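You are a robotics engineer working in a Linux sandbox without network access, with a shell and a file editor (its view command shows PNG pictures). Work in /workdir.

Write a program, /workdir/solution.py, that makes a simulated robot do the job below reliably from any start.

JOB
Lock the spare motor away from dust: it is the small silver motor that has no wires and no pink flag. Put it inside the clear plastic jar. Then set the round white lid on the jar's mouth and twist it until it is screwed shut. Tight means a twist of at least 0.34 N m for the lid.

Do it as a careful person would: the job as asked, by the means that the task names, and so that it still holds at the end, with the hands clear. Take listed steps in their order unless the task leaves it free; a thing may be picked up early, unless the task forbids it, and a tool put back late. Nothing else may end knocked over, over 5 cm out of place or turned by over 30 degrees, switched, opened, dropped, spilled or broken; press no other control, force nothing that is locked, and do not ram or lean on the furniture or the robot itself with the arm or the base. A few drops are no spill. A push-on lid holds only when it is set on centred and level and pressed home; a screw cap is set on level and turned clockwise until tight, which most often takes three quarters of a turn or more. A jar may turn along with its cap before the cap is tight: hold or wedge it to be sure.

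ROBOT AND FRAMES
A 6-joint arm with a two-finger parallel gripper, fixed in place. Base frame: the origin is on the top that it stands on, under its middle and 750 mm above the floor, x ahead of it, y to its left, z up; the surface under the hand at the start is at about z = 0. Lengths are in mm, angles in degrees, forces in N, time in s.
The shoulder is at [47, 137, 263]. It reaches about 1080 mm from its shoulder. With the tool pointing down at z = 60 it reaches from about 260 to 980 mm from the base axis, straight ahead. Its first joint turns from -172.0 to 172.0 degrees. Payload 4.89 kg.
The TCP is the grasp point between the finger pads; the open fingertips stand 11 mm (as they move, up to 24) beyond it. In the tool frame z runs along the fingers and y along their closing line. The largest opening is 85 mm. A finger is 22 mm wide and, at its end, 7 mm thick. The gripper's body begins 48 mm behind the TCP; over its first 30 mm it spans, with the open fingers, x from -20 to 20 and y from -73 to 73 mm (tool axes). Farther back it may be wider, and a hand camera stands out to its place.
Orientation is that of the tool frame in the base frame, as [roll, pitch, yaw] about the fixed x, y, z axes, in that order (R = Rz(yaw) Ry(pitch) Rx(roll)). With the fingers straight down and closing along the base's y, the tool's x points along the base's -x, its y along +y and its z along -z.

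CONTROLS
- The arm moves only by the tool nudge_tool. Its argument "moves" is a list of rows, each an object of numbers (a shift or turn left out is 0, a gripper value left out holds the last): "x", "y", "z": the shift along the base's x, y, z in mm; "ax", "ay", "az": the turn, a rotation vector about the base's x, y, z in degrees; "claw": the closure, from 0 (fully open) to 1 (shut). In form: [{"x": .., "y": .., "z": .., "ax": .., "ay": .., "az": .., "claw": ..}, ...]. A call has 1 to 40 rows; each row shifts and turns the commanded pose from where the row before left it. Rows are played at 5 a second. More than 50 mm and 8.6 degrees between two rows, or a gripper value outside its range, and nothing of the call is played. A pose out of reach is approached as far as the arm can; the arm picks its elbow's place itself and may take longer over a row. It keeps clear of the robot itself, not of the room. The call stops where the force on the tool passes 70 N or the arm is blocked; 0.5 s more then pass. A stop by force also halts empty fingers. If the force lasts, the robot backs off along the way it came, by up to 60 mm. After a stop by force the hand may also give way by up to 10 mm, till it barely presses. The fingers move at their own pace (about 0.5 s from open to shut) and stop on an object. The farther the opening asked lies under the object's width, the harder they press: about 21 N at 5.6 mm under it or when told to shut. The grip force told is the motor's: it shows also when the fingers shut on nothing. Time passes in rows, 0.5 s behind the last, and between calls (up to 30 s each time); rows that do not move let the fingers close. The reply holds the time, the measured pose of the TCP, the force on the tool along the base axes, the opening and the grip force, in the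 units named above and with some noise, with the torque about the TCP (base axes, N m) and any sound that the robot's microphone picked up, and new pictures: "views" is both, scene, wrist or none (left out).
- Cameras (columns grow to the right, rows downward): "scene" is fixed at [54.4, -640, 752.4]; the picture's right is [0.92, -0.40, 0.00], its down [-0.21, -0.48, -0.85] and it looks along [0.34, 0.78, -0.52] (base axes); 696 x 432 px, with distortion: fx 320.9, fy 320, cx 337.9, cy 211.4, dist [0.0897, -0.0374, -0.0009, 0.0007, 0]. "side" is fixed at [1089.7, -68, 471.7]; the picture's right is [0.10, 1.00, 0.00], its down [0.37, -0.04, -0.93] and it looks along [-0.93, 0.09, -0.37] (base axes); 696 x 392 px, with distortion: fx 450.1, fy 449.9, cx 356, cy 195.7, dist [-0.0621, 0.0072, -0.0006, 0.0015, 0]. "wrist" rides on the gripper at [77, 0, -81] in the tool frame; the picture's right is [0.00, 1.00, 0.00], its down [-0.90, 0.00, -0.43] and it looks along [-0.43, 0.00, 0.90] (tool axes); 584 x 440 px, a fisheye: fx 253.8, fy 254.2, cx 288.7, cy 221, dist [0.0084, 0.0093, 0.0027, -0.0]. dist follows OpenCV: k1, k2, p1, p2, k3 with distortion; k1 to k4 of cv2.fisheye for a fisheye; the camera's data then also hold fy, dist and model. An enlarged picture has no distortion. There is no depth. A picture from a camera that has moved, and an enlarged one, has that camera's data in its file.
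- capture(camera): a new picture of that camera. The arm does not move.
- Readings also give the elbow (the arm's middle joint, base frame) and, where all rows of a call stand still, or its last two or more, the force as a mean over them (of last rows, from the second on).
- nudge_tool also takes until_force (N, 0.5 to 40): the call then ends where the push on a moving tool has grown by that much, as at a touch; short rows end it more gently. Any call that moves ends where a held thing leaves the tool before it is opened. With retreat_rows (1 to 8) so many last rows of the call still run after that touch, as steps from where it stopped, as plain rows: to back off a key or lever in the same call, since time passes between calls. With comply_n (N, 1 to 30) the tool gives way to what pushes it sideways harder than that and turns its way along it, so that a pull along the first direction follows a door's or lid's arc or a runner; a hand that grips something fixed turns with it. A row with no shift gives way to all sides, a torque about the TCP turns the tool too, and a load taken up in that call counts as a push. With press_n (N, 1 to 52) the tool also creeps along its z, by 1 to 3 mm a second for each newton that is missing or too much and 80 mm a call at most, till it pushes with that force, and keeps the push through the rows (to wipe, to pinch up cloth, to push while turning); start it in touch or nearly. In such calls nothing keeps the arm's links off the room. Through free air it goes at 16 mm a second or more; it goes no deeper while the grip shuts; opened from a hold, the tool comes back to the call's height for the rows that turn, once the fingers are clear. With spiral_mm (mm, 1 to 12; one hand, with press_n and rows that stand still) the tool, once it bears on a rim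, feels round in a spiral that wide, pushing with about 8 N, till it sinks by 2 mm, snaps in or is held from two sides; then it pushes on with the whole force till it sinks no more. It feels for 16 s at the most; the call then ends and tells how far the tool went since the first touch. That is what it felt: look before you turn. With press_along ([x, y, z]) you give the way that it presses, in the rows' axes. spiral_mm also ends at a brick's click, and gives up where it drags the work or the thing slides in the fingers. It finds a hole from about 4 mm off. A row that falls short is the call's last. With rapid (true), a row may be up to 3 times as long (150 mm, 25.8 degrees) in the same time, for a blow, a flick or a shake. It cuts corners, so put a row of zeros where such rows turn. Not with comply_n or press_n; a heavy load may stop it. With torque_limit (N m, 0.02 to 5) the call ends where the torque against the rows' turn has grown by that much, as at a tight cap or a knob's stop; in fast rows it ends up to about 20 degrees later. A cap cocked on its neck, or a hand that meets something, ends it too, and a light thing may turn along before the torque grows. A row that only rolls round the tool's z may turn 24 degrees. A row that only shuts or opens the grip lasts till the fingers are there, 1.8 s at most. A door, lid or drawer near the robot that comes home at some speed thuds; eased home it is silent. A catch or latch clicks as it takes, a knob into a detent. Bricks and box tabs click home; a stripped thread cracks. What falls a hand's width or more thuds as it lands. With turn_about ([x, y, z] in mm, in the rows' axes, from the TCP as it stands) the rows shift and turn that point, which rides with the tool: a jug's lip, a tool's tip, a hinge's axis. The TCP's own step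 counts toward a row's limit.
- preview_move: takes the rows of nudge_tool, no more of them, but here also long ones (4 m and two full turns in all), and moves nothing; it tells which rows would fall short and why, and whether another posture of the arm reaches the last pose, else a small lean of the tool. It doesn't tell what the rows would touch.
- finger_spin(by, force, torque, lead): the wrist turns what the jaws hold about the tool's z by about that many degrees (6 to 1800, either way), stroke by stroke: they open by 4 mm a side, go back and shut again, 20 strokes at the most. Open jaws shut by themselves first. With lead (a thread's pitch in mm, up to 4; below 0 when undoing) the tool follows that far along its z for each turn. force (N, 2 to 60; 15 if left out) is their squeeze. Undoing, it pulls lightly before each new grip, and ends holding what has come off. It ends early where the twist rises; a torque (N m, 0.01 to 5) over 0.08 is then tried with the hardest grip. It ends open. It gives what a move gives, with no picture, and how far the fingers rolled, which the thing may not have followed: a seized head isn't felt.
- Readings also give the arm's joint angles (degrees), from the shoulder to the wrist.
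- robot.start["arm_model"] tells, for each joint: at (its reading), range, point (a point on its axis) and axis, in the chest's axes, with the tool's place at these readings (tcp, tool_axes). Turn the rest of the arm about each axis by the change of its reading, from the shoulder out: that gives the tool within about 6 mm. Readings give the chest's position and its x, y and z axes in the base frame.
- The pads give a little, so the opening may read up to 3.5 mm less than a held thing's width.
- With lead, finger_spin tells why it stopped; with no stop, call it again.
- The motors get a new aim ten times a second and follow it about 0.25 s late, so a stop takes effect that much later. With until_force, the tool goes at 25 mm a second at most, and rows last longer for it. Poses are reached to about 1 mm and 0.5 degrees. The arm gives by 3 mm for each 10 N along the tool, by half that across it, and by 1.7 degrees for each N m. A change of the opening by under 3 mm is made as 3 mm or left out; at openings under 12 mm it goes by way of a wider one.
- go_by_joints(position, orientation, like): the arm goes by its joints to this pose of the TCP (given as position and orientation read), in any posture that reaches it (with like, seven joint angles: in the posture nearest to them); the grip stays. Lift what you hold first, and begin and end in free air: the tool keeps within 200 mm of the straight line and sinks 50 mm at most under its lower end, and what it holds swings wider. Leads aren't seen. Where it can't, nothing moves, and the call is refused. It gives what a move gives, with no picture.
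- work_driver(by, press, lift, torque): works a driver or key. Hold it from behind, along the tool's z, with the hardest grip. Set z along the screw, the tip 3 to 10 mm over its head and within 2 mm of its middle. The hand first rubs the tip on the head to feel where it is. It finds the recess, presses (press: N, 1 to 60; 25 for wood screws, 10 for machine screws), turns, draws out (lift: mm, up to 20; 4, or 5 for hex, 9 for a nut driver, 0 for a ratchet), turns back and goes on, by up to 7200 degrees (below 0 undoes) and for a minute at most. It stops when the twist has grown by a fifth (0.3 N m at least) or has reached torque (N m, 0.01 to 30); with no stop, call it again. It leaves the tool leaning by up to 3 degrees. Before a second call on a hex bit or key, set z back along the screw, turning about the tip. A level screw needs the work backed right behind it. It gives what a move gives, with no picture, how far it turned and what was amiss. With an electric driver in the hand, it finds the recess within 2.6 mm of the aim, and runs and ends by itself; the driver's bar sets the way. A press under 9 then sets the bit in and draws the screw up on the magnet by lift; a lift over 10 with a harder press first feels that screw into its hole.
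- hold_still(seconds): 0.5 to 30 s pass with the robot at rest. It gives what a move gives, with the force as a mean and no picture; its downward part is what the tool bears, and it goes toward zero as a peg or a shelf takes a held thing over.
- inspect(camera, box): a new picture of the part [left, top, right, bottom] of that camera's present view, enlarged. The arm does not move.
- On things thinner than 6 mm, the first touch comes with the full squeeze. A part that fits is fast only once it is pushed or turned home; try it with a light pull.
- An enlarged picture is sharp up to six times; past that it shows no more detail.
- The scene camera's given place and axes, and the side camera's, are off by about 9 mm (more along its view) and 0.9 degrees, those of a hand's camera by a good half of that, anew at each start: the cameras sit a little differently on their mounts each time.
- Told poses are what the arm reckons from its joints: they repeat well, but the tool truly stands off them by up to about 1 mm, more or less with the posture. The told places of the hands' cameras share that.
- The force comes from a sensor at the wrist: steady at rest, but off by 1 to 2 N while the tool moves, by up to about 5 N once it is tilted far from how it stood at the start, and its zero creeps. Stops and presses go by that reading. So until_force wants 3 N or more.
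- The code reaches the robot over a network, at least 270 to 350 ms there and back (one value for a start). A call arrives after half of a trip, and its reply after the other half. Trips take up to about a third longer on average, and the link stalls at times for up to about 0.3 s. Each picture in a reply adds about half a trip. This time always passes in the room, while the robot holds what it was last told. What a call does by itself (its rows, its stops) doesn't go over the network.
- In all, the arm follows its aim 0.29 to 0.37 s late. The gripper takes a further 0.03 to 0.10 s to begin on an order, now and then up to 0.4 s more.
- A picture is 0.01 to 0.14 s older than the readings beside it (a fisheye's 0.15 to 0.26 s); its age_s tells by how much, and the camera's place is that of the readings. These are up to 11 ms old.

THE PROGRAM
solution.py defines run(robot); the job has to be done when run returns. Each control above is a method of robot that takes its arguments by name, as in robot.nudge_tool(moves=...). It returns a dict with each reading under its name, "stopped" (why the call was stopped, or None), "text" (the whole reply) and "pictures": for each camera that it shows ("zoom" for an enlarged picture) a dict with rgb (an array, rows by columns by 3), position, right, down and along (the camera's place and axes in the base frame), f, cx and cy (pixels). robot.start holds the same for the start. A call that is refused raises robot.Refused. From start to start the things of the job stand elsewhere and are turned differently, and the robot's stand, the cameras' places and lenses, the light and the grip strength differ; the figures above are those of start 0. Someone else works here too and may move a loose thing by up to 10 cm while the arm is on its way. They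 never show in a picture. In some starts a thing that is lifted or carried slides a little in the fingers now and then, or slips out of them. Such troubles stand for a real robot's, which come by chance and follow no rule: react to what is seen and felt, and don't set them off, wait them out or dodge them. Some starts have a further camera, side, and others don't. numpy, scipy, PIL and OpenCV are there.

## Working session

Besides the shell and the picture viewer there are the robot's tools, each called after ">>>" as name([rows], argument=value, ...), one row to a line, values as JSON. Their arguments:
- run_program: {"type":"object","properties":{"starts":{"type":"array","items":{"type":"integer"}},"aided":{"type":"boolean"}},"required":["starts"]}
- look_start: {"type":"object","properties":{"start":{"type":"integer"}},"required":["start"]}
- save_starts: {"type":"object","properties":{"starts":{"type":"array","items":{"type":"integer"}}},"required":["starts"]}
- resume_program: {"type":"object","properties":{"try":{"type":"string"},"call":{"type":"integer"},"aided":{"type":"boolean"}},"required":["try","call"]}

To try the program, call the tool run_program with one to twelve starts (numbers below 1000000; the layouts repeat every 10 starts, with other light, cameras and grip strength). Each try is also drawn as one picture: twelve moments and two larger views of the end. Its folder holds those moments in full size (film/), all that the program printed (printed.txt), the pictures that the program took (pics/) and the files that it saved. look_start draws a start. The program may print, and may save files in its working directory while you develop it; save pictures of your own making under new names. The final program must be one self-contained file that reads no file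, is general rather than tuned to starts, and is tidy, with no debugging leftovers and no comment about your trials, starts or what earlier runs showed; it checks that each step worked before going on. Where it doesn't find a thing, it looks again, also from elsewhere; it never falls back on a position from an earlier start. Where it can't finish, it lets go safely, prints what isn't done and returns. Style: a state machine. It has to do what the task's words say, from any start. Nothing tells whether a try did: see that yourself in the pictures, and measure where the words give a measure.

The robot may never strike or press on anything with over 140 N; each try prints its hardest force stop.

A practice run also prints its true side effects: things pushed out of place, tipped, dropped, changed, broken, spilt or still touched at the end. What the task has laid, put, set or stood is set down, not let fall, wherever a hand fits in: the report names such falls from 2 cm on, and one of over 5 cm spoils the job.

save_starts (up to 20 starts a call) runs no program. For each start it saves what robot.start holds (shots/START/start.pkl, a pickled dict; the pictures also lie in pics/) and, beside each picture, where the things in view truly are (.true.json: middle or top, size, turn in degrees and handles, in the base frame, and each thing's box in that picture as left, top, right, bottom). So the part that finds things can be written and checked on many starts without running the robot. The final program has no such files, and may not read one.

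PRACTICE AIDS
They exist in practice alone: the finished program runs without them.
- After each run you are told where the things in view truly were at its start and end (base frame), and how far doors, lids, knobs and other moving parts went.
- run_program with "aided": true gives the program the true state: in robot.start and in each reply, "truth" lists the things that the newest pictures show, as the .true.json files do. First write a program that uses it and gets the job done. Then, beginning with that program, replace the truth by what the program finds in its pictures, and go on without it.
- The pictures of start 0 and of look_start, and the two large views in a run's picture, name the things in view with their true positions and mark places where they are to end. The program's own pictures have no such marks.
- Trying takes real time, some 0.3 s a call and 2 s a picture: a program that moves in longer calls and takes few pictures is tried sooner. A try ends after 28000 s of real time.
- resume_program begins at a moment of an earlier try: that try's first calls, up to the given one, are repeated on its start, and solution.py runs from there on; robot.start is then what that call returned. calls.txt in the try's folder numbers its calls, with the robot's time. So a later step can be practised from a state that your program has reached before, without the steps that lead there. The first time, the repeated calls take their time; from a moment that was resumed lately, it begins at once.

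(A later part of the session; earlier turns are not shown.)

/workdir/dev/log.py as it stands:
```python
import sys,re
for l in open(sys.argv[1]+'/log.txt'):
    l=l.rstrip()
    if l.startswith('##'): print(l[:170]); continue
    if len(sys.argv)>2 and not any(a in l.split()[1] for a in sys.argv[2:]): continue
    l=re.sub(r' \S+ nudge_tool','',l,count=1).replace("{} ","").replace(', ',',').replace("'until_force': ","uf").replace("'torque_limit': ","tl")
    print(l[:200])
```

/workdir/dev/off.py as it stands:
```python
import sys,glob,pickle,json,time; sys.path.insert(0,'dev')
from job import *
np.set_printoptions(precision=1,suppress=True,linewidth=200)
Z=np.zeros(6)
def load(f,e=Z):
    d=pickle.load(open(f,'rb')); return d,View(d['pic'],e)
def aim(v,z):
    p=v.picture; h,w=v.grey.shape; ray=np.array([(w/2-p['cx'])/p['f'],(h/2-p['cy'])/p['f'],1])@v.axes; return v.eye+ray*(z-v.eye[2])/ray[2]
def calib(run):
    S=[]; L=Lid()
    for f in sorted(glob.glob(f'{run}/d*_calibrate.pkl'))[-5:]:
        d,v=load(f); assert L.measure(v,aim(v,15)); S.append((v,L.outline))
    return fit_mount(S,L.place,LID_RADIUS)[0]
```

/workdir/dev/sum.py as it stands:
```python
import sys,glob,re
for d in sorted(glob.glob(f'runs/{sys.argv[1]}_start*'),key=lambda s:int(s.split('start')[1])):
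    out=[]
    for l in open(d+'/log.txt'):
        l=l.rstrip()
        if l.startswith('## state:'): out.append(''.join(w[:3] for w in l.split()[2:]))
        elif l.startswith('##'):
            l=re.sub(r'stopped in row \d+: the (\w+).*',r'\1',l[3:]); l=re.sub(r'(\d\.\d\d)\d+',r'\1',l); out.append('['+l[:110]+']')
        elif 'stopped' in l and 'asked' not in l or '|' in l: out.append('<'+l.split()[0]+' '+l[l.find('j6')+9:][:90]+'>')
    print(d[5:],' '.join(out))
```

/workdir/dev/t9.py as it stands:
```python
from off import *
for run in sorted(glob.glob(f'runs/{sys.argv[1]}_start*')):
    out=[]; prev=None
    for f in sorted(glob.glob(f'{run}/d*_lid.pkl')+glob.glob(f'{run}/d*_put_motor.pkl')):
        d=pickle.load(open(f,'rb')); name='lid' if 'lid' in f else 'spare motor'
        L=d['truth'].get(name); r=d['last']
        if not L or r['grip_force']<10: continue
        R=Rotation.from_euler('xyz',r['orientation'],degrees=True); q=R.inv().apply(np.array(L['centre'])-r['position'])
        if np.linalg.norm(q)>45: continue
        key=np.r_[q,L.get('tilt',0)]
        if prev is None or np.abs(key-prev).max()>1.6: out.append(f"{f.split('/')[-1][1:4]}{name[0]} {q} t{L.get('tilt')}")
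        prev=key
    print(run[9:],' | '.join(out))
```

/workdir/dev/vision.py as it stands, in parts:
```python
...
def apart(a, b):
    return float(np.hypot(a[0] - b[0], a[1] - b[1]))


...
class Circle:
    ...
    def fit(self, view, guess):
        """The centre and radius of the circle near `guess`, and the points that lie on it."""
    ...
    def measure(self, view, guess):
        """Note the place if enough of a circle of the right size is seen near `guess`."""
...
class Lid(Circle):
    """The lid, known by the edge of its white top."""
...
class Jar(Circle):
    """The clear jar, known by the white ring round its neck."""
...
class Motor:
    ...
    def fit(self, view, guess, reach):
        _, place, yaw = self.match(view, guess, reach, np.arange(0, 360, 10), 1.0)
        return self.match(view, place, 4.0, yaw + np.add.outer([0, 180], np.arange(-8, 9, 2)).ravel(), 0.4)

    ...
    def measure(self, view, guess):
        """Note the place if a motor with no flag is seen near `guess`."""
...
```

```bash
cd /workdir; python dev/sum.py 019; python dev/log.py runs/019_start4 set_lid run_down tighten final| tail -90
```

```text
019_start1 cal finthi picmot picmot putmot [released at 84.7 23.5] chemot [motor score 0.85 [ 2.8 -2.6  0. ]] piclid setlid [lid touch True 0.0] rundow [turned 254.39 torque] tig [tighten touch True [-0.1 -0.3  0.2]] [stroke 13.69 torque] [tighten touch True [-0.4  0.  -0.3]] [stroke 1.19 torque] [done] [FINAL [463.0, -314.0, 49.0] 75.0 [463.0, -314.0, 94.0] 93.0 0 [465.0, -317.0, 12.0]]
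019_start2 cal finthi picmot putmot [released at 85.4 23.2] chemot [motor score 0.85 [-3.  2.  0.]] piclid setlid [lid touch True 7.59] setlid [lid touch True 0.79] rundow [turned 264.89 torque] tig [tighten touch True [-0.5  0.3  0.4]] [stroke 25.68 torque] [tighten touch True [-0.   0.2  0.2]] [stroke 0.48 torque] [done] [FINAL [301.0, -262.0, 49.0] -116.0 [301.0, -262.0, 94.0] 71.0 0 [299.0, -257.0, 12.0]]
019_start3 cal finthi picmot putmot [released at 84.8 23.5] chemot [motor score 0.86 [-0.4  2.   0. ]] piclid setlid [lid touch True -0.20] rundow [turned 251.79 torque] tig [tighten touch True [ 0.1 -0.   0.1]] [stroke 8.91 torque] [tighten touch True [-0.4 -0.3  0.1]] [stroke 3.20 torque] [done] [FINAL [323.0, -111.0, 49.0] 3.0 [323.0, -111.0, 94.0] 91.0 0 [322.0, -109.0, 12.0]]
019_start4 cal finthi picmot putmot [released at 85.7 22.7] chemot [motor score 0.87 [-0.  2.  0.]] piclid setlid [lid touch True 7.89] setlid [lid touch True 7.29] setlid [lid touch True 7.09] setlid [lid touch True 0.29] rundow [turned 273.09 torque] tig [tighten touch True [0.1 0.  0.1]] [stroke 39.10 None] <110 opped in row 4: the held thing left the tool; the commanded pose is now the measured one> [tighten touch True [-0.2 -0.3 -0.2]] [stroke 0.59 torque] [done] [FINAL [289.0, -204.0, 49.0] -51.0 [289.0, -204.0, 94.0] 52.0 0 [291.0, -203.0, 12.0]]
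019_start5 cal finthi picmot putmot [released at 85.7 23.6] chemot [motor score 0.83 [-1.  -0.2  0. ]] piclid setlid [lid touch True -0.20] rundow [turned 249.80 torque] tig [tighten touch True [-0.3  0.5  0.4]] [stroke 9.30 torque] [tighten touch True [ 0.4 -0.2  0.3]] [stroke 1.88 torque] [done] [FINAL [369.0, -206.0, 49.0] -153.0 [369.0, -206.0, 94.0] 100.0 0 [368.0, -206.0, 12.0]]
019_start6 cal finthi picmot <37 stopped in row 4: the held thing left the tool; the commanded pose is now the measured one> [slipped] chemot [motor score 0.42 [-23.6 -26.8   0. ]] picmot putmot [released at 84.4 23.2] chemot [motor score 0.87 [ 0.4 -0.6  0. ]] piclid setlid [lid touch False -5.70] setlid [lid touch False -5.70] setlid [lid touch False -5.5] setlid [lid touch False -5.5] [not done: the lid is not on the jar, the lid is not tight] [FINAL [326.0, -244.0, 49.0] 57.0 [326.0, -244.0, 152.0] 6.0 2 [326.0, -245.0, 12.0]]
019_start7 cal finthi picmot putmot [released at 84.8 23.1] chemot [motor score 0.86 [-0.   1.4  0. ]] piclid setlid [lid touch True 8.70] setlid [lid touch True 8.79] setlid [lid touch True 0.20] rundow [turned 251.5 torque] tig [tighten touch True [-0.1 -0.3  0.3]] [stroke 15.38 torque] [tighten touch True [ 0.6 -0.2 -0.1]] [stroke 0.99 torque] [done] [FINAL [365.0, -217.0, 49.0] -111.0 [365.0, -217.0, 94.0] 93.0 0 [365.0, -215.0, 12.0]]
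019_start8 cal finthi picmot putmot [released at 86.8 23.6] chemot [motor score 0.83 [ 3.  -1.6  0. ]] piclid setlid [lid touch True -5.30] rundow [turned 246.29 torque] tig [tighten touch True [0.2 1.  1. ]] [stroke 39.10 None] <87 opped in row 4: the held thing left the tool; the commanded pose is now the measured one> [tighten touch True [-0.2  0.1  1. ]] [stroke 0.68 torque] [done] [FINAL [425.0, -215.0, 49.0] -116.0 [425.0, -215.0, 94.0] 72.0 0 [427.0, -216.0, 12.0]]
## state: calibrate
## state: find things
## state: pick motor
## state: put motor
## released at 85.7 22.7
## state: check motor
## motor score 0.8762373328208923 [-0.  2.  0.]
## state: pick lid
## state: set lid
64 set_lid TRUTH {'lid': ([651.0,-210.0,137.0],1.0,1)}
65 10 t 106.0 p [293.0,-165.6,149.9] o [180.0,0.3,-97.9] F [0.2,1.5,0.2] Tz -0.02 w 66.9 29.9 j6 -145.6
66 2 t 107.5 p [293.3,-164.7,132.5] o [179.7,-0.1,-97.9] F [0.5,0.7,0.3] Tz 0.01 w 66.9 29.8 j6 -145.1
67 set_lid TRUTH {'lid': ([294.0,-165.0,120.0],3.0,1)}
68 4 t 109.8 p [287.6,-205.1,128.2] o [-179.8,-0.2,-97.9] F [0.2,0.9,1.0] Tz -0.01 w 66.9 29.9 j6 -150.2
69 set_lid TRUTH {'lid': ([288.0,-206.0,116.0],3.0,1)}
70 7 {uf5} t 112.3 p [287.7,-205.3,117.5] o [-179.8,-0.2,-97.9] F [0.6,0.4,1.2] Tz 0.01 w 67.2 29.6 j6 -150.1 stopped in row 5: the force on the tool changed by as much as was asked; the commanded pos
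## lid touch True 7.8999999999999915
71 3 t 113.9 p [287.9,-205.5,150.1] o [179.8,0.0,-97.9] F [-1.2,1.1,0.6] Tz -0.02 w 67.2 29.7 j6 -149.9
## state: set lid
72 set_lid TRUTH {'lid': ([288.0,-206.0,138.0],3.0,1),'spare motor': ([287.0,-203.0,12.0],-148.0,0)}
73 2 t 115.7 p [293.7,-165.5,150.3] o [-179.9,-0.1,-97.9] F [-0.1,0.4,0.9] Tz -0.01 w 67.2 30.1 j6 -145.3
74 2 t 117.1 p [293.3,-165.2,131.9] o [180.0,0.0,-97.9] F [0.2,0.3,0.1] Tz 0.01 w 67.2 29.9 j6 -145.3
75 set_lid TRUTH {'lid': ([294.0,-166.0,120.0],3.0,1)}
76 4 t 119.4 p [288.3,-205.8,127.7] o [180.0,0.0,-97.9] F [-0.1,1.0,1.3] Tz -0.01 w 67.2 29.9 j6 -149.9
77 set_lid TRUTH {'lid': ([289.0,-206.0,115.0],3.0,1)}
78 7 {uf5} t 121.9 p [288.2,-205.8,116.9] o [180.0,0.0,-97.9] F [-0.9,1.1,0.3] Tz -0.01 w 67.2 29.7 j6 -149.9 stopped in row 5: the force on the tool changed by as much as was asked; the commanded pos
## lid touch True 7.299999999999997
79 3 t 123.5 p [288.4,-205.5,149.7] o [180.0,0.0,-97.9] F [0.5,0.8,0.2] Tz -0.03 w 67.2 29.9 j6 -149.9
## state: set lid
80 set_lid TRUTH {'lid': ([288.0,-206.0,137.0],3.0,1)}
81 2 t 125.4 p [292.4,-165.7,149.8] o [180.0,0.0,-98.0] F [-0.2,1.0,-0.1] Tz 0.01 w 67.2 29.9 j6 -145.5
82 2 t 126.8 p [294.3,-165.3,132.8] o [180.0,0.0,-97.9] F [0.5,1.5,0.5] Tz 0.01 w 67.2 29.7 j6 -145.2
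83 set_lid TRUTH {'lid': ([295.0,-166.0,120.0],3.0,1)}
84 4 t 129.1 p [288.1,-205.4,127.6] o [180.0,0.0,-97.9] F [-0.3,0.9,1.1] Tz -0.01 w 67.2 29.4 j6 -150.0
85 set_lid TRUTH {'lid': ([288.0,-206.0,115.0],3.0,1)}
86 7 {uf5} t 131.6 p [287.8,-205.2,116.7] o [180.0,0.0,-97.9] F [-0.5,1.1,-0.1] Tz 0.0 w 67.2 29.8 j6 -150.0 stopped in row 5: the force on the tool changed by as much as was asked; the commanded pose
## lid touch True 7.099999999999994
87 3 t 133.2 p [287.6,-204.9,149.9] o [180.0,0.0,-97.9] F [-0.7,0.4,0.2] Tz -0.01 w 67.2 30.2 j6 -150.0
## state: set lid
88 set_lid TRUTH {'lid': ([288.0,-205.0,138.0],3.0,1)}
89 3 t 135.4 p [293.6,-166.5,132.2] o [180.0,0.0,-98.0] F [0.2,0.9,0.1] Tz 0.01 w 67.2 29.9 j6 -145.4
90 set_lid TRUTH {'lid': ([294.0,-167.0,120.0],3.0,1)}
91 3 t 137.5 p [288.0,-204.6,128.1] o [180.0,0.0,-97.9] F [-0.6,1.1,0.1] Tz 0.0 w 67.2 29.4 j6 -149.9
92 set_lid TRUTH {'lid': ([288.0,-205.0,116.0],3.0,1)}
93 7 {uf5} t 140.4 p [287.9,-205.3,109.9] o [180.0,0.0,-97.9] F [0.1,1.0,0.1] Tz 0.0 w 67.2 29.4 j6 -150.0 stopped in row 7: the force on the tool changed by as much as was asked; the commanded pose n
## lid touch True 0.29999999999999716
## state: run down
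94 5 t 142.4 p [287.9,-205.5,109.6] o [-179.9,0.0,-97.9] F [-1.1,4.2,16.4] Tz 0.02 w 67.2 29.5 j6 -150.1
95 38 {tl0.11} t 153.2 p [287.9,-205.9,106.8] o [-179.4,-0.1,-11.0] F [1.1,0.4,2.6] Tz -0.03 w 66.9 29.5 j6 122.8 stopped in row 36: the torque grew by the amount asked; the commanded pose is now the 
## turned 273.09895276469956 stopped in row 36: the torque grew by the amount asked; the commanded pose is now the measured one
96 2 t 154.8 p [287.9,-205.8,106.7] o [-179.4,-0.1,-11.0] F [0.8,0.3,1.1] Tz 0.0 w 85.1 0.0 j6 122.7
97 3 t 156.4 p [288.2,-205.8,150.0] o [-180.0,0.0,-11.0] F [0.0,0.2,0.7] Tz 0.0 w 85.1 0.1 j6 123.1
## state: tighten
98 2 t 158.0 p [288.1,-205.5,149.9] o [-180.0,0.0,-11.0] F [0.0,0.3,0.7] Tz 0.01 w 48.0 0.0 j6 123.1
99 17 t 162.3 p [328.3,-271.7,149.8] o [-180.0,0.0,122.0] F [0.1,1.0,-0.2] Tz 0.0 w 48.0 0.2 j6 -7.9
100 2 t 163.7 p [328.3,-271.6,149.8] o [-180.0,0.0,121.9] F [0.0,0.6,0.0] Tz 0.0 w 48.0 0.1 j6 -7.8
101 tighten TRUTH {'parts jar': ([288.0,-206.0,49.0],-30.0,0),'lid': ([288.0,-206.0,94.0],90.0,0),'spare motor': ([289.0,-204.0,12.0],-176.0,0)}
102 11 t 167.5 p [304.4,-215.9,163.1] o [-179.0,-75.9,146.4] F [-3.0,0.8,0.7] Tz -0.18 w 48.0 0.1 j6 -4.6
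104 4 t 169.9 p [303.9,-215.0,124.7] o [179.3,-76.1,147.6] F [-2.4,1.5,1.3] Tz -0.05 w 48.0 0.0 j6 -4.8
105 4 {uf4.0} t 171.6 p [304.1,-216.0,117.5] o [179.3,-76.1,147.5] F [-1.8,1.4,2.8] Tz -0.07 w 48.0 0.1 j6 -4.8 stopped in row 4: the force on the tool changed by as much as was asked; the commanded p
## tighten touch True [0.1 0.  0.1]
106 5 t 173.6 p [304.4,-216.1,116.6] o [179.2,-77.1,147.7] F [-1.6,1.5,27.6] Tz -0.02 w 48.0 0.0 j6 -4.5
107 5 t 175.6 p [304.6,-216.2,115.8] o [179.1,-78.0,147.8] F [-1.5,1.1,51.1] Tz -0.01 w 48.3 0.3 j6 -4.2
108 5 t 177.6 p [304.5,-216.2,115.7] o [179.1,-78.2,147.9] F [-1.8,0.8,54.9] Tz -0.06 w 48.3 1.2 j6 -4.1
109 20 {tl0.46} t 184.2 p [293.9,-222.7,115.6] o [179.2,-78.4,108.7] F [-4.9,-0.2,55.7] Tz -0.19 w 47.7 5.4 j6 0.3
## stroke 39.10267857883461 None
110 4 t 185.7 p [294.0,-223.2,127.4] o [-178.9,-75.9,105.7] F [-4.4,0.1,2.6] Tz -0.68 w 48.3 0.0 j6 1.0 stopped in row 4: the held thing left the tool; the commanded pose is now the measured one
111 6 t 187.8 p [304.2,-215.9,124.1] o [-179.5,-75.8,146.5] F [-2.5,0.7,1.2] Tz -0.16 w 48.3 0.1 j6 -4.6
112 4 {uf4.0} t 189.6 p [303.8,-216.3,117.2] o [-179.6,-75.9,146.5] F [-2.2,0.7,3.3] Tz -0.14 w 48.3 0.1 j6 -4.6 stopped in row 4: the force on the tool changed by as much as was asked; the commanded 
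## tighten touch True [-0.2 -0.3 -0.2]
113 5 t 191.5 p [304.2,-216.4,116.2] o [179.7,-77.0,147.2] F [-2.7,1.4,28.0] Tz -0.04 w 48.3 0.1 j6 -4.4
114 5 t 193.5 p [304.5,-216.7,115.5] o [179.5,-78.0,147.5] F [-2.6,0.9,51.0] Tz -0.1 w 48.8 0.7 j6 -4.1
115 5 t 195.5 p [304.5,-216.6,115.4] o [179.4,-78.2,147.6] F [-2.9,1.2,55.3] Tz -0.08 w 48.8 0.8 j6 -4.1
116 20 {tl0.46} t 196.8 p [304.2,-217.0,116.6] o [179.1,-79.1,147.3] F [-1.4,0.5,6.2] Tz -0.26 w 43.5 1.6 j6 -3.7 stopped in row 3: the torque grew by the amount asked; the commanded pose is now the m
## stroke 0.596444109330065 stopped in row 3: the torque grew by the amount asked; the commanded pose is now the measured one
117 4 t 198.6 p [304.4,-215.9,140.1] o [179.8,-78.6,146.4] F [-2.5,1.3,0.9] Tz -0.12 w 48.8 0.0 j6 -3.8
118 3 t 200.2 p [304.1,-216.2,190.3] o [179.8,-78.5,146.5] F [-3.7,1.5,1.5] Tz -0.18 w 48.8 0.1 j6 -3.8
119 11 t 203.3 p [339.0,-240.2,220.8] o [179.9,-0.1,122.0] F [-0.5,0.4,0.3] Tz -0.02 w 48.8 0.0 j6 -4.1
## done
120 final TRUTH {'parts jar': ([289.0,-204.0,49.0],-51.0,0),'lid': ([289.0,-204.0,94.0],52.0,0),'spare motor': ([291.0,-203.0,12.0],164.0,0)}
## FINAL [289.0, -204.0, 49.0] -51.0 [289.0, -204.0, 94.0] 52.0 0 [291.0, -203.0, 12.0]
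```

```bash
cd /workdir; ls runs/019_start6 runs/019_start6/film; python dev/t9.py 019; python dev/t9.py 018
```

```text
runs/019_start6:
calls.txt
d004_calibrate.pkl
d005_calibrate.pkl
d008_calibrate.pkl
d011_calibrate.pkl
d013_calibrate.pkl
d016_calibrate.pkl
d018_calibrate.pkl
d021_find_things.pkl
d022_find_things.pkl
d024_find_things.pkl
d025_find_things.pkl
d026_find_things.pkl
d030_pick_motor.pkl
d033_pick_motor.pkl
d038_pick_motor.pkl
d042_check_motor.pkl
d043_check_motor.pkl
d044_check_motor.pkl
d046_check_motor.pkl
d047_check_motor.pkl
d050_pick_motor.pkl
d051_pick_motor.pkl
d052_pick_motor.pkl
d055_pick_motor.pkl
d058_pick_motor.pkl
d065_put_motor.pkl
d068_put_motor.pkl
d076_check_motor.pkl
d077_check_motor.pkl
d080_pick_lid.pkl
d083_pick_lid.pkl
d087_pick_lid.pkl
d089_set_lid.pkl
d092_set_lid.pkl
d094_set_lid.pkl
d097_set_lid.pkl
d099_set_lid.pkl
d101_set_lid.pkl
d104_set_lid.pkl
d106_set_lid.pkl
d108_set_lid.pkl
d111_set_lid.pkl
d113_set_lid.pkl
d115_set_lid.pkl
d118_final.pkl
film
film.png
log.txt
pics
printed.txt
solution.py

runs/019_start6/film:
00_0s.png
01_11s.png
02_30s.png
03_42s.png
04_55s.png
05_74s.png
06_87s.png
07_105s.png
08_118s.png
09_133s.png
10_158s.png
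11_174s.png
start1 053s [-3.   0.2 18.6] t0 | 077l [-1.   0.7 11.8] t0
start2 035s [ 3.2 -0.1 20.5] t0 | 059l [-0.4  0.3 12.1] t1 | 069l [-0.6 -0.2 11.8] t4
start3 038s [ 2.8  0.3 19.1] t0 | 063l [-0.7  0.1 12. ] t0
start4 038s [ 3.8 -0.1 19.5] t1 | 062l [-0.3  0.1 12.2] t0
start5 040s [ 1.8  0.7 19.1] t0 | 062l [ 0.2 -0.9 11.8] t0
start6 065s [-1.7  0.5 18.9] t0 | 087l [ 0.1 -0.1 11.5] t0 | 092l [-0.4  0.4  8.7] t1 | 094l [-0.4 -0.2  5.3] t1 | 097l [-0.2  0.5 -1.3] t2
start7 036s [ 2.6 -0.6 20.1] t0 | 061l [-0.2 -0.  11.6] t0
start8 038s [-2.5  0.5 19.6] t1 | 061l [-0.3 -0.1 11.5] t0 | 066l [-0.9  0.1  6.4] t0
start1 035s [-1.4 -0.  20.9] t0
start2 050s [ 2.5 -0.7 21.1] t0
start3 034s [ 2.7 -0.1 19.5] t1 | 040s [ 3.6 -0.6 18.1] t1
start4 048s [ 2.9 -0.5 19.9] t0
start5 050s [ 2.3 -0.4 20.4] t0
start6 036s [-2.8  0.5 20.6] t0 | 038s [-3.   0.3 18.7] t0
start7 036s [ 4.4  0.4 20.3] t0
start8 
start9 035s [ 1.8  0.6 20.3] t0 | 065l [-1.9  0.4 11.8] t0
```

```bash
cd /workdir; cat dev/mont.py; python - <<'E'
import sys; sys.path.insert(0,'dev')
from off import *
from PIL import Image
fs=['runs/019_start6/d%03d_%s.pkl'%x for x in [(87,'pick_lid'),(92,'set_lid'),(94,'set_lid'),(97,'set_lid'),(99,'set_lid'),(101,'set_lid')]]
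ims=[]
for f in fs:
    d=pickle.load(open(f,'rb')); im=Image.fromarray(d['pic']['rgb']); print(f,im.size,d['args'],d['last']['position'],d['truth']['lid']); ims.append(im.resize((520,int(520*im.size[1]/im.size[0]))))
W=Image.new('RGB',(1560,1040))
for i,im in enumerate(ims): W.paste(im,(i%3*520,i//3*520))
W.save('/tmp/m.png')
E
```

```text
import sys, cv2, numpy as np, pickle
def load(f):
    if f.endswith('.pkl'): return cv2.cvtColor(pickle.load(open(f,'rb'))['pic']['rgb'], cv2.COLOR_RGB2BGR)
    return cv2.imread(f)
def mont(ims, cols, size):
    out=[]
    for i in ims:
        s=size/max(i.shape[:2]); i=cv2.resize(i,None,fx=s,fy=s,interpolation=cv2.INTER_AREA if s<1 else cv2.INTER_CUBIC)
        out.append(i)
    h=max(i.shape[0] for i in out); w=max(i.shape[1] for i in out)
    out=[cv2.copyMakeBorder(i,0,h-i.shape[0],0,w-i.shape[1],0) for i in out]
    while len(out)%cols: out.append(np.zeros_like(out[0]))
    return np.vstack([np.hstack(out[i:i+cols]) for i in range(0,len(out),cols)])
if __name__=='__main__':
    cv2.imwrite(sys.argv[1], mont([load(f) for f in sys.argv[4:]], int(sys.argv[2]), int(sys.argv[3])))
runs/019_start6/d087_pick_lid.pkl (584, 584) {'camera': 'wrist', 'box': [160, 168, 418, 426]} [549.9, -209.9, 19.5] {'name': 'lid', 'centre': [550.0, -210.0, 8.0], 'size': [68.0, 68.0, 15.0], 'yaw': 0.0, 'tilt': 0, 'foot_top_z': [0.0, 15.0]}
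runs/019_start6/d092_set_lid.pkl (584, 584) {'camera': 'wrist', 'box': [164, 50, 412, 298]} [330.4, -203.5, 131.7] {'name': 'lid', 'centre': [330.0, -203.0, 123.0], 'size': [68.0, 68.0, 15.0], 'yaw': 6.0, 'tilt': 1, 'foot_top_z': [115.0, 131.0]}
runs/019_start6/d094_set_lid.pkl (584, 584) {'camera': 'wrist', 'box': [160, 168, 418, 426]} [325.8, -244.4, 128.3] {'name': 'lid', 'centre': [326.0, -244.0, 123.0], 'size': [68.0, 68.0, 15.0], 'yaw': 6.0, 'tilt': 1, 'foot_top_z': [115.0, 132.0]}
runs/019_start6/d097_set_lid.pkl (584, 584) {'camera': 'wrist', 'box': [160, 168, 418, 426]} [325.5, -243.3, 149.7] {'name': 'lid', 'centre': [325.0, -243.0, 151.0], 'size': [68.0, 68.0, 15.0], 'yaw': 6.0, 'tilt': 2, 'foot_top_z': [142.0, 160.0]}
runs/019_start6/d099_set_lid.pkl (584, 584) {'camera': 'wrist', 'box': [165, 51, 411, 298]} [330.3, -204.0, 132.4] {'name': 'lid', 'centre': [330.0, -204.0, 134.0], 'size': [68.0, 68.0, 15.0], 'yaw': 6.0, 'tilt': 2, 'foot_top_z': [125.0, 143.0]}
runs/019_start6/d101_set_lid.pkl (584, 584) {'camera': 'wrist', 'box': [160, 168, 418, 426]} [325.7, -243.8, 127.3] {'name': 'lid', 'centre': [326.0, -244.0, 129.0], 'size': [68.0, 68.0, 15.0], 'yaw': 6.0, 'tilt': 2, 'foot_top_z': [120.0, 138.0]}
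```

View /tmp/m.png

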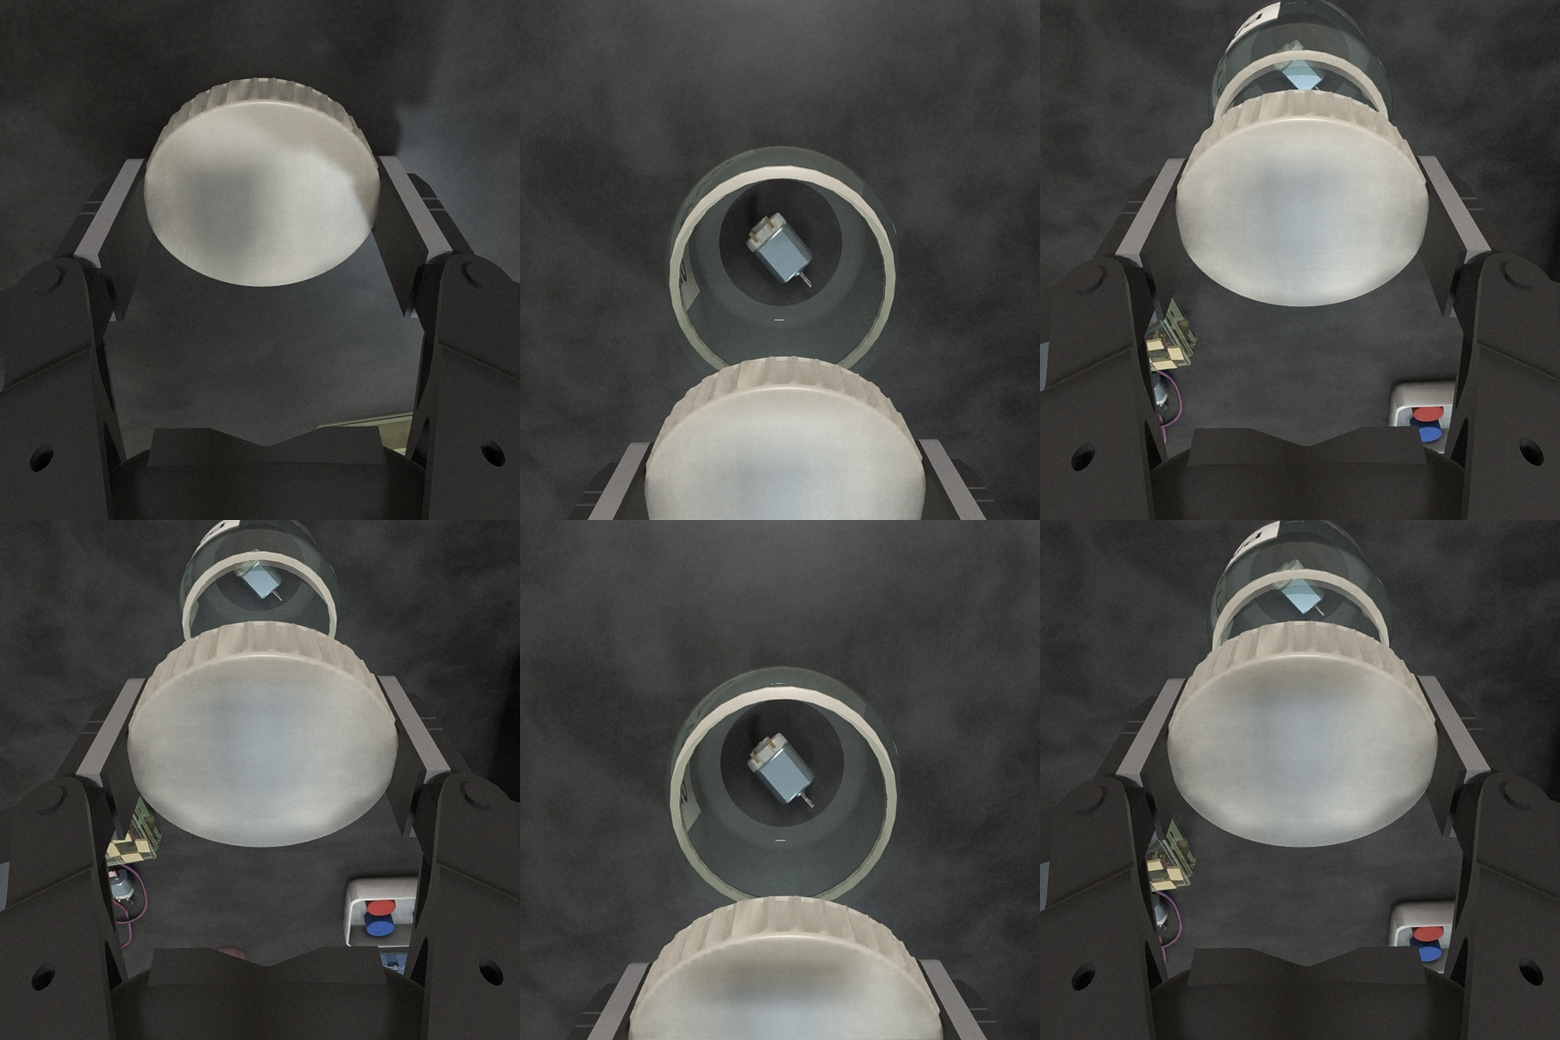

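```bash
cd /workdir; sed -n 100,112p runs/019_start4/calls.txt | cut -c1-200; cat > solution.py <<'E'
import numpy as np
from scipy.spatial.transform import Rotation
def run(robot):
    np.set_printoptions(precision=2,suppress=True)
    r=robot.hold_still(seconds=0.5)
    arm=Rotation.from_euler("yz",[256,-33],degrees=True).apply([-11,0,21.5])
    def show(tag,r):
        R=Rotation.from_euler('xyz',r['orientation'],degrees=True); y=R.apply([0,1,0])
        a=R.apply([-11,0,21.5])/1000
        F=np.array(r['contact_force']);T=np.array(r['wrist_torque'])
        print(tag,'yaw %.1f'%np.degrees(np.arctan2(-y[0],y[1])),r['position'],F,T,'axis %.2f'%(T-np.cross(a,F))[2],r['opening'],r['stopped'] or '')
        return a*1000
    a=show('start',r)
    for i in range(14):
        r=robot.nudge_tool(moves=[{'az':-1.5}]*2,turn_about=a.tolist())
        a=show(i,r)
        if i%2==1:
            p=robot.capture(camera='wrist')
            print([(t['name'],t['yaw']) for t in p['truth'] if t['name'] in('lid','parts jar')])
    show('still',robot.hold_still(seconds=1))
    show('still',robot.hold_still(seconds=2))
    for i in range(4):
        show('up',robot.nudge_tool(moves=[{'z':2}]*2))
E
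```

```text
100 163.7 s nudge_tool
101 164.1 s inspect
102 167.5 s nudge_tool
103 167.9 s inspect
104 169.9 s nudge_tool
105 171.6 s nudge_tool
106 173.6 s nudge_tool
107 175.6 s nudge_tool
108 177.6 s nudge_tool
109 184.2 s nudge_tool
110 185.7 s nudge_tool
111 187.8 s nudge_tool
112 189.6 s nudge_tool
```

>>> resume_program(try="019_start4", call=108, aided=true)

```text
start 4: the program ran to its end; ended at 214 s after 28 calls; force stops 0; side effects: none; picture: runs/020_start4/film.png
truly, at the start (base frame, mm): spare motor middle [409.0, 59.0, 8.0], turned -59.0 degrees; parts jar middle [287.0, -205.0, 49.0], turned -3.0 degrees
truly, at the end (base frame, mm): spare motor middle [289.0, -204.0, 12.0], turned 162.0 degrees; parts jar middle [287.0, -205.0, 49.0], turned -53.0 degrees; lid middle [287.0, -205.0, 94.0], turned 49.0 degrees; left pad outer key middle [554.0, -16.0, 25.0], slid to -0.0 (shut 0.0, open 2.0); left pad reverse key middle [569.0, -29.0, 25.0], slid to -0.0 (shut 0.0, open 2.0); left pad forward key middle [567.0, -2.0, 25.0], slid to -0.0 (shut 0.0, open 2.0); left pad inner key middle [582.0, -15.0, 25.0], slid to -0.0 (shut 0.0, open 2.0); bottle cap middle [287.0, 130.0, 10.0], turned 0.0 degrees; bottle cap middle [341.0, 130.0, 10.0], turned 30.0 degrees; lithium cell middle [603.0, -40.0, 9.0], turned 6.0 degrees; remote control lid middle [600.0, -20.0, 20.0], turned to -0.0 degrees (shut 0.0, open 125.0); remote control middle [601.0, -18.0, 10.0], turned 6.0 degrees; parts tray middle [315.0, 150.0, 11.0], turned -4.0 degrees; right pad inner key middle [622.0, -9.0, 25.0], slid to -0.0 (shut 0.0, open 2.0); right pad reverse key middle [635.0, -22.0, 25.0], slid to -0.0 (shut 0.0, open 2.0); bottle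 cap middle [287.0, 171.0, 10.0], turned 60.0 degrees
truly, parts that move: left pad outer key slides from 0 (shut) to 2 (open) mm: -0 at the start, -0 to -0 on the way, -0 at the end; left pad reverse key slides from 0 (shut) to 2 (open) mm: -0 at the start, -0 to -0 on the way, -0 at the end; left pad forward key slides from 0 (shut) to 2 (open) mm: -0 at the start, -0 to -0 on the way, -0 at the end; left pad inner key slides from 0 (shut) to 2 (open) mm: -0 at the start, -0 to -0 on the way, -0 at the end; remote control lid turns from 0 (shut) to 125 (open) degrees: -0 at the start, -0 to -0 on the way, -0 at the end; right pad inner key slides from 0 (shut) to 2 (open) mm: -0 at the start, -0 to -0 on the way, -0 at the end; right pad reverse key slides from 0 (shut) to 2 (open) mm: -0 at the start, -0 to -0 on the way, -0 at the end; right pad forward key slides from 0 (shut) to 2 (open) mm: -0 at the start, -0 to -0 on the way, -0 at the end
start yaw -33.0 [304.5, -216.2, 115.9] [-1.9  0.8 55.1] [ 0.22  0.77 -0.07] axis -0.08 48.8 
0 yaw -35.8 [303.8, -216.7, 115.7] [-2.2  0.3 55.2] [0.28 0.63 0.  ] axis -0.02 48.8 
1 yaw -38.5 [303.4, -217.5, 115.5] [-2.9  0.4 54.8] [0.25 0.59 0.01] axis -0.02 48.8 
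[('parts jar', -31.0), ('lid', 85.0)]
2 yaw -41.5 [302.5, -217.9, 115.7] [-3.  -0.2 55. ] [0.24 0.62 0.  ] axis -0.04 48.8 
3 yaw -44.5 [301.8, -218.9, 115.6] [-1.1  0.2 54.8] [0.42 0.56 0.04] axis 0.03 48.8 
[('parts jar', -34.0), ('lid', 79.0)]
4 yaw -47.3 [301.0, -219.6, 115.5] [-2.4 -0.3 54.3] [ 0.42  0.48 -0.04] axis -0.08 49.3 
5 yaw -51.0 [300.0, -220.3, 115.6] [-2.8  0.8 53. ] [ 0.29  0.34 -0.41] axis -0.44 48.8 
[('parts jar', -36.0), ('lid', 73.0)]
6 yaw -54.0 [299.6, -221.0, 115.7] [-1.3 -0.6 54.2] [ 0.41  0.42 -0.26] axis -0.29 47.7 
7 yaw -56.8 [299.0, -221.6, 115.6] [-1.6  0.4 54.3] [ 0.41  0.28 -0.29] axis -0.31 47.2 
[('parts jar', -38.0), ('lid', 67.0)]
8 yaw -59.3 [298.2, -222.2, 115.7] [-2.   1.6 55.1] [ 0.41  0.27 -0.13] axis -0.15 47.2 
9 yaw -62.2 [297.6, -222.4, 115.7] [-2.4 -0.3 55.3] [ 0.44  0.28 -0.15] axis -0.19 47.2 
[('parts jar', -42.0), ('lid', 62.0)]
10 yaw -65.2 [296.1, -223.1, 115.7] [-2.6 -1.4 56. ] [ 0.39  0.25 -0.19] axis -0.25 47.2 
11 yaw -68.4 [295.2, -223.3, 115.7] [-4.1 -0.3 56.1] [ 0.46  0.14 -0.29] axis -0.36 47.2 
[('parts jar', -47.0), ('lid', 56.0)]
12 yaw -71.4 [294.0, -223.6, 115.6] [-3.  -1.3 56.5] [ 0.41  0.12 -0.26] axis -0.32 47.2 
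13 yaw -74.4 [292.7, -223.7, 115.7] [-2.8 -0.9 56.2] [ 0.44  0.09 -0.22] axis -0.28 47.2 
[('parts jar', -53.0), ('lid', 50.0)]
still yaw -75.0 [292.6, -223.7, 115.6] [-3.8 -0.9 55.9] [ 0.45  0.14 -0.49] axis -0.56 47.2 
still yaw -75.1 [292.7, -223.6, 115.6] [-4.  -0.6 56.1] [ 0.42  0.13 -0.55] axis -0.63 47.2 
up yaw -75.1 [292.9, -223.7, 115.8] [-5.6  1.  41.5] [ 0.2   0.12 -0.58] axis -0.68 47.2 
up yaw -75.1 [292.9, -223.7, 116.2] [-5.1  1.4 27.7] [-0.12  0.03 -0.53] axis -0.61 47.2 
up yaw -75.1 [292.8, -223.8, 116.6] [-5.5  1.1 15.6] [-0.29 -0.04 -0.57] axis -0.66 46.4 
up yaw -75.2 [292.8, -223.6, 118.3] [-4.3  0.1  3.6] [-0.53 -0.21 -0.66] axis -0.74 48.0 stopped in row 2: the held thing left the tool; the commanded pose is now the measured one
```

```bash
cd /workdir; cat > dev/t10.py <<'E'
from off import *
for run in sorted(glob.glob('runs/019_start*')+glob.glob('runs/018_start9')+glob.glob('runs/017_start0')):
    e=calib(run); print(run,e)
    for f in sorted(glob.glob(f'{run}/d*_lid.pkl')):
        d,v=load(f,e); r=d['last']; T=d['truth']
        if 'box' not in d['args']: continue
        R=Rotation.from_euler('xyz',r['orientation'],degrees=True); p=np.array(r['position'])
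        held=np.linalg.norm(aim(v,p[2]-5)-p)<15 and r['grip_force']>10
        if held:
            print('   ',f[-16:-4],'held', R.inv().apply(np.array(T['lid']['centre'])-p), 'to jar',R.inv().apply(np.array(T['lid']['centre'])-T['parts jar']['centre'])[:2] if apart(p,T['parts jar']['centre'])<9 else '')
        else:
            C,n=(Jar(),'parts jar') if 'set' in f else (Lid(),'lid')
            if C.measure(v,aim(v,C.height)):
                c,rad,o=C.fit(v,C.place)
                print('   ',f[-16:-4],n,'z%.0f'%p[2],R.inv().apply(C.place-T[n]['centre'])[:2],'r %.2f'%rad,len(o),C.place[:2])
E
python dev/t10.py
```

```text
runs/017_start0 [-5.4  2.9 -8.4 -0.3  0.3  0.3]
    054_pick_lid lid z150 [-0.5 -0.8] r 33.72 120 [ 600.  -210.9]
    056_pick_lid lid z150 [-0.4 -0.8] r 33.72 120 [ 599.9 -210.8]
    059_pick_lid lid z56 [ 0.9 -0. ] r 33.58 111 [ 600.1 -210.9]
    063_pick_lid lid z20 [ 0.7 -0.4] r 33.61 100 [ 599.4 -210.7]
    d068_set_lid parts jar z133 [1.1 0.2] r 32.44 88 [ 298.5 -162.1]
runs/018_start9 [ 3.4  1.5 -5.2  0.2 -0.2 -0.2]
    056_pick_lid lid z150 [-0.2 -0.7] r 33.70 120 [ 599.8 -210.7]
    058_pick_lid lid z150 [-0.2 -0.4] r 33.69 120 [ 599.9 -210.5]
    061_pick_lid lid z54 [1.6 0.1] r 33.62 115 [ 599.7 -211.6]
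    065_pick_lid lid z20 [ 1.2 -0. ] r 33.81 100 [ 598.8 -211.2]
    d070_set_lid parts jar z132 [0.8 0.1] r 32.29 92 [ 277.8 -209.8]
runs/019_start1 [ 1.9 -1.7 -6.1  0.7  0.6 -0. ]
    070_pick_lid lid z150 [-0.9 -0. ] r 33.68 120 [ 650.8 -210.5]
    073_pick_lid lid z55 [ 0.7 -0.8] r 33.88 115 [ 650.8 -210.7]
    077_pick_lid lid z20 [ 1.2 -0.9] r 33.92 93 [ 651.  -211.2]
    d082_set_lid parts jar z132 [ 1.3 -1.3] r 32.26 85 [ 463.1 -312.2]
runs/019_start2 [ -0.6   1.3 -11.6   0.6  -0.7   0.2]
    050_pick_lid lid z150 [ 0.7 -0.1] r 33.71 120 [ 599.3 -209.7]
    052_pick_lid lid z150 [ 0.8 -0.2] r 33.71 120 [ 599.2 -209.7]
    055_pick_lid lid z55 [-0.2  0.2] r 33.64 115 [ 599.8 -209.8]
    059_pick_lid lid z20 [-1.   0.5] r 33.90 96 [ 598.7 -208.9]
    d064_set_lid parts jar z132 [-0.2  0.6] r 32.22 84 [ 299.5 -259.7]
    d071_set_lid parts jar z133 [0.  0.2] r 32.17 88 [ 299.7 -260. ]
runs/019_start3 [-2.2  2.5  2.1  0.4 -0.3  0. ]
    054_pick_lid lid z150 [-0.6 -1. ] r 33.72 120 [ 650.  -211.1]
    056_pick_lid lid z150 [-0.6 -0.9] r 33.72 120 [ 650.1 -211. ]
    059_pick_lid lid z55 [ 0.9 -0.5] r 33.66 115 [ 650.6 -210.8]
    063_pick_lid lid z20 [ 0.9 -0.7] r 33.73 104 [ 650.9 -210.8]
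    d068_set_lid parts jar z133 [ 1.  -0.6] r 32.39 91 [ 321.7 -109.7]
runs/019_start4 [-0.4  6.4 -1.5  0.3 -0.1  0.5]
    053_pick_lid lid z150 [-0.4 -0.4] r 33.73 120 [ 650.1 -210.6]
    055_pick_lid lid z150 [-0.3 -0.2] r 33.76 120 [ 650.1 -210.3]
    058_pick_lid lid z54 [ 0.3 -0.6] r 33.76 108 [ 650.6 -210.4]
    062_pick_lid held [-0.3  0.1 12.2] to jar 
    d064_set_lid held [-0.5 -0.4 12.4] to jar 
    d067_set_lid parts jar z132 [ 0.  -0.8] r 32.36 90 [ 287.9 -205.1]
    d069_set_lid held [ 0.8 -0.5 12.2] to jar [ 1.1 -1.4]
    d072_set_lid held [ 0.5 -0.2 12.1] to jar [ 0.9 -0.8]
    d075_set_lid parts jar z132 [ 0.1 -1. ] r 32.32 90 [ 288.  -205.2]
    d077_set_lid held [ 0.1 -0.7 12.7] to jar [ 0.7 -2.1]
    d080_set_lid held [ 0.6  0.3 12.7] to jar [ 0.9 -1.1]
    d083_set_lid parts jar z133 [ 0.2 -0.8] r 32.39 90 [ 287.8 -205.3]
    d085_set_lid held [ 0.6  0.  12.6] to jar [ 0.9 -1.1]
    d088_set_lid held [ 0.  -0.4 11.9] to jar [-0.1 -1. ]
    d090_set_lid parts jar z132 [ 0.1 -1. ] r 32.39 89 [ 288.  -205.2]
    d092_set_lid held [ 0.4 -0.1 12.1] to jar [-0.1 -1. ]
runs/019_start5 [ -4.    2.2 -19.1  -0.1  -0.3   0.3]
    055_pick_lid lid z151 [-0. -1.] r 33.73 120 [ 649.5 -211. ]
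    058_pick_lid lid z55 [0.4 0.2] r 33.69 112 [ 649.8 -210.4]
    062_pick_lid held [ 0.2 -0.9 11.8] to jar 
    d064_set_lid held [ 0.4 -0.2 12.5] to jar 
    d067_set_lid parts jar z132 [0.4 0.3] r 32.38 90 [ 368.7 -205.3]
    d069_set_lid held [ 0.2 -0.4 12.1] to jar [ 0.8 -0.2]
runs/019_start6 [-1.1  1.   7.  -0.1 -0.2 -0.5]
    080_pick_lid lid z150 [0.5 0.4] r 33.74 120 [ 549.8 -209.4]
    083_pick_lid lid z55 [-0.4 -0.1] r 33.74 111 [ 550.2 -209.6]
    087_pick_lid lid z20 [-0.4 -0.1] r 33.79 104 [ 550.2 -209.6]
    d092_set_lid parts jar z132 [-0.5  0.3] r 32.41 94 [ 325.9 -243.7]
    d099_set_lid parts jar z132 [-0.4  0.1] r 32.47 101 [ 325.9 -243.6]
    d106_set_lid parts jar z132 [-0.5  0.3] r 32.47 100 [ 325.7 -243.7]
    d113_set_lid parts jar z132 [-0.2  0.1] r 32.47 100 [ 325.9 -243.6]
runs/019_start7 [-4.7 -3.  -2.3  0.   0.6 -0. ]
    052_pick_lid lid z150 [-0.4 -0.3] r 33.75 120 [ 650.2 -210.4]
    054_pick_lid lid z150 [-0.4 -0.2] r 33.76 120 [ 650.3 -210.4]
    057_pick_lid lid z54 [ 0.4 -0.7] r 33.66 116 [ 650.8 -210.4]
    061_pick_lid lid z20 [ 0.4 -0.8] r 33.69 103 [ 651.8 -210.5]
    d066_set_lid parts jar z133 [ 0.6 -1. ] r 32.33 92 [ 365.  -214.6]
    d074_set_lid parts jar z132 [ 0.5 -0.8] r 32.30 93 [ 364.8 -214.5]
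    d082_set_lid parts jar z132 [ 0.5 -0.8] r 32.37 92 [ 364.8 -214.4]
runs/019_start8 [-0.3 -3.7 -7.   0.4 -0.   0.2]
    054_pick_lid lid z150 [-0.4  0.7] r 33.73 120 [ 600.7 -209.6]
    057_pick_lid lid z54 [ 0.5 -0.7] r 33.79 116 [ 600.8 -210.4]
    061_pick_lid lid z20 [ 0.2 -0.2] r 33.97 96 [ 601.2 -210.2]
    d066_set_lid parts jar z132 [ 0.2 -0.8] r 32.30 94 [ 425.8 -214.1]
```

```bash
cd /workdir; cat > solution.py <<'E'
import numpy as np
def run(robot):
    def show(tag,r):
        print(tag,r['time'],r['position'],r['orientation'],r['contact_force'],r['wrist_torque'],r['opening'],r['stopped'] or '', r['text'][-260:] if 'spi' in tag else '')
    def truth():
        p=robot.capture(camera='wrist')
        print('   ',[(t['name'],t['centre'],t['tilt']) for t in p['truth'] if t['name'] in('lid','parts jar')])
    for dx,dy in ((1,-1),(-3,0),(0,4)):
        show('shift',robot.nudge_tool(moves=[{'x':dx,'y':dy,'z':-6},{}]))
        truth()
        show('down',robot.nudge_tool(moves=[{'z':-2}]*9,until_force=3.5))
        truth()
        r=robot.nudge_tool(moves=[{}]*3,press_n=8,spiral_mm=4)
        show('spiral',r)
        truth()
        r=robot.nudge_tool(moves=[{'z':(128-r['position'][2])/2}]*2+[{}])
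        show('up',r)
        truth()
E
```

```text
(no output)
```

>>> resume_program(try="019_start4", call=69, aided=true)

```text
start 4: the program ran to its end; ended at 176 s after 24 calls; force stops 0; side effects: scrap jar/cap is still touched; picture: runs/021_start4/film.png
truly, at the start (base frame, mm): spare motor middle [409.0, 59.0, 8.0], turned -59.0 degrees; parts jar middle [287.0, -205.0, 49.0], turned -3.0 degrees
truly, at the end (base frame, mm): spare motor middle [287.0, -197.0, 28.0], turned -151.0 degrees; parts jar middle [286.0, -198.0, 66.0], turned -3.0 degrees; lid middle [287.0, -198.0, 114.0], turned 3.0 degrees; spare motor shaft middle [297.0, -213.0, 28.0], turned to -0.0 degrees (shut 0.0, open 360.0); left pad outer key middle [554.0, -16.0, 25.0], slid to -0.0 (shut 0.0, open 2.0); left pad reverse key middle [569.0, -29.0, 25.0], slid to -0.0 (shut 0.0, open 2.0); bottle cap middle [287.0, 130.0, 10.0], turned 0.0 degrees; bottle cap middle [341.0, 130.0, 10.0], turned 30.0 degrees; left pad forward key middle [567.0, -2.0, 25.0], slid to -0.0 (shut 0.0, open 2.0); left pad inner key middle [582.0, -15.0, 25.0], slid to -0.0 (shut 0.0, open 2.0); parts tray middle [315.0, 150.0, 11.0], turned -4.0 degrees; lithium cell middle [603.0, -40.0, 9.0], turned 6.0 degrees; remote control lid middle [600.0, -20.0, 20.0], turned to -0.0 degrees (shut 0.0, open 125.0); remote control middle [601.0, -18.0, 10.0], turned 6.0 degrees; bottle cap middle [287.0, 171.0, 10.0], turned 60.0 degrees; bottle cap middle [341.0, 171.0, 10.0], turned 90.0 degrees
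truly, parts that move: left pad outer key slides from 0 (shut) to 2 (open) mm: -0 at the start, -0 to -0 on the way, -0 at the end; left pad reverse key slides from 0 (shut) to 2 (open) mm: -0 at the start, -0 to -0 on the way, -0 at the end; left pad forward key slides from 0 (shut) to 2 (open) mm: -0 at the start, -0 to -0 on the way, -0 at the end; left pad inner key slides from 0 (shut) to 2 (open) mm: -0 at the start, -0 to -0 on the way, -0 at the end; remote control lid turns from 0 (shut) to 125 (open) degrees: -0 at the start, -0 to -0 on the way, -0 at the end; right pad inner key slides from 0 (shut) to 2 (open) mm: -0 at the start, -0 to -0 on the way, -0 at the end; right pad reverse key slides from 0 (shut) to 2 (open) mm: -0 at the start, -0 to -0 on the way, -0 at the end; right pad forward key slides from 0 (shut) to 2 (open) mm: -0 at the start, -0 to -0 on the way, -0 at the end
 49.0], 1), ('lid', [288.0, -203.0, 97.0], 1)]
up 125.2 [288.2, -202.3, 127.8] [-179.6, -0.2, -97.8] [-0.6, 0.5, -0.6] [-0.06, -0.08, -0.01] 67.2  
    [('parts jar', [288.0, -202.0, 67.0], 1), ('lid', [288.0, -203.0, 115.0], 1)]
shift 127.1 [284.9, -202.5, 121.6] [-179.6, -0.2, -97.9] [0.1, 0.7, -0.1] [-0.1, 0.05, 0.0] 67.2  
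    [('parts jar', [285.0, -202.0, 61.0], 1), ('lid', [285.0, -203.0, 109.0], 1)]
down 130.1 [285.2, -202.9, 109.6] [-179.6, -0.3, -97.8] [-0.6, 2.0, 4.3] [-0.09, 0.02, 0.0] 67.2 stopped in row 8: the force on the tool changed by as much as was asked; the commanded pose now lies on the row's line, as far along as the tool got 
    [('parts jar', [285.0, -203.0, 49.0], 1), ('lid', [286.0, -203.0, 97.0], 1)]
spiral 148.2 [285.6, -202.6, 109.3] [-179.4, -0.3, -98.7] [-1.7, 0.8, 6.4] [-0.19, 0.01, 0.0] 66.9  7, 89.7, -149.7]
elbow: [54.9, 33.0, 686.9]
joints allow a turn about the tool's z of: [320.0, -20.0]
the tool went since the first touch: [0.4, 0.3, -0.2]
chest position: [0.0, 0.0, 263.0]
chest axes: [[1.0, 0.0, 0.0001], [0.0, 1.0, 0.0], [-0.0001, 0.0, 1.0]]
    [('parts jar', [286.0, -203.0, 49.0], 0), ('lid', [286.0, -203.0, 97.0], 0)]
up 150.2 [285.9, -202.1, 126.1] [-179.7, -0.2, -97.7] [0.2, 0.5, -1.1] [-0.09, 0.04, -0.02] 66.9  
    [('parts jar', [286.0, -202.0, 66.0], 1), ('lid', [286.0, -203.0, 114.0], 1)]
shift 152.1 [285.9, -198.5, 120.2] [-179.7, -0.2, -97.7] [-0.2, 0.6, -0.7] [-0.1, -0.02, 0.01] 66.9  
    [('parts jar', [286.0, -199.0, 60.0], 1), ('lid', [286.0, -199.0, 108.0], 1)]
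down 155.1 [286.2, -198.8, 109.6] [-179.7, -0.2, -97.8] [0.0, 1.8, 3.9] [-0.12, 0.06, 0.0] 66.9 stopped in row 8: the force on the tool changed by as much as was asked; the commanded pose now lies on the row's line, as far along as the tool got 
    [('parts jar', [286.0, -199.0, 49.0], 1), ('lid', [287.0, -199.0, 97.0], 1)]
spiral 173.1 [286.2, -198.7, 109.4] [-179.6, -0.5, -96.8] [-0.9, -0.4, 7.7] [-0.22, -0.08, -0.04] 66.9  , -151.0]
elbow: [53.1, 35.0, 687.0]
joints allow a turn about the tool's z of: [320.0, -20.0]
the tool went since the first touch: [0.1, 0.1, -0.1]
chest position: [0.0, 0.0, 263.0]
chest axes: [[1.0, 0.0, 0.0001], [0.0, 1.0, -0.0001], [-0.0001, 0.0001, 1.0]]
    [('parts jar', [286.0, -199.0, 49.0], 0), ('lid', [287.0, -199.0, 97.0], 0)]
up 175.3 [286.0, -196.9, 126.0] [-179.6, -0.4, -97.8] [0.2, 1.1, -0.9] [-0.16, 0.03, -0.03] 66.9  
    [('parts jar', [286.0, -198.0, 66.0], 0), ('lid', [287.0, -198.0, 114.0], 0)]
```

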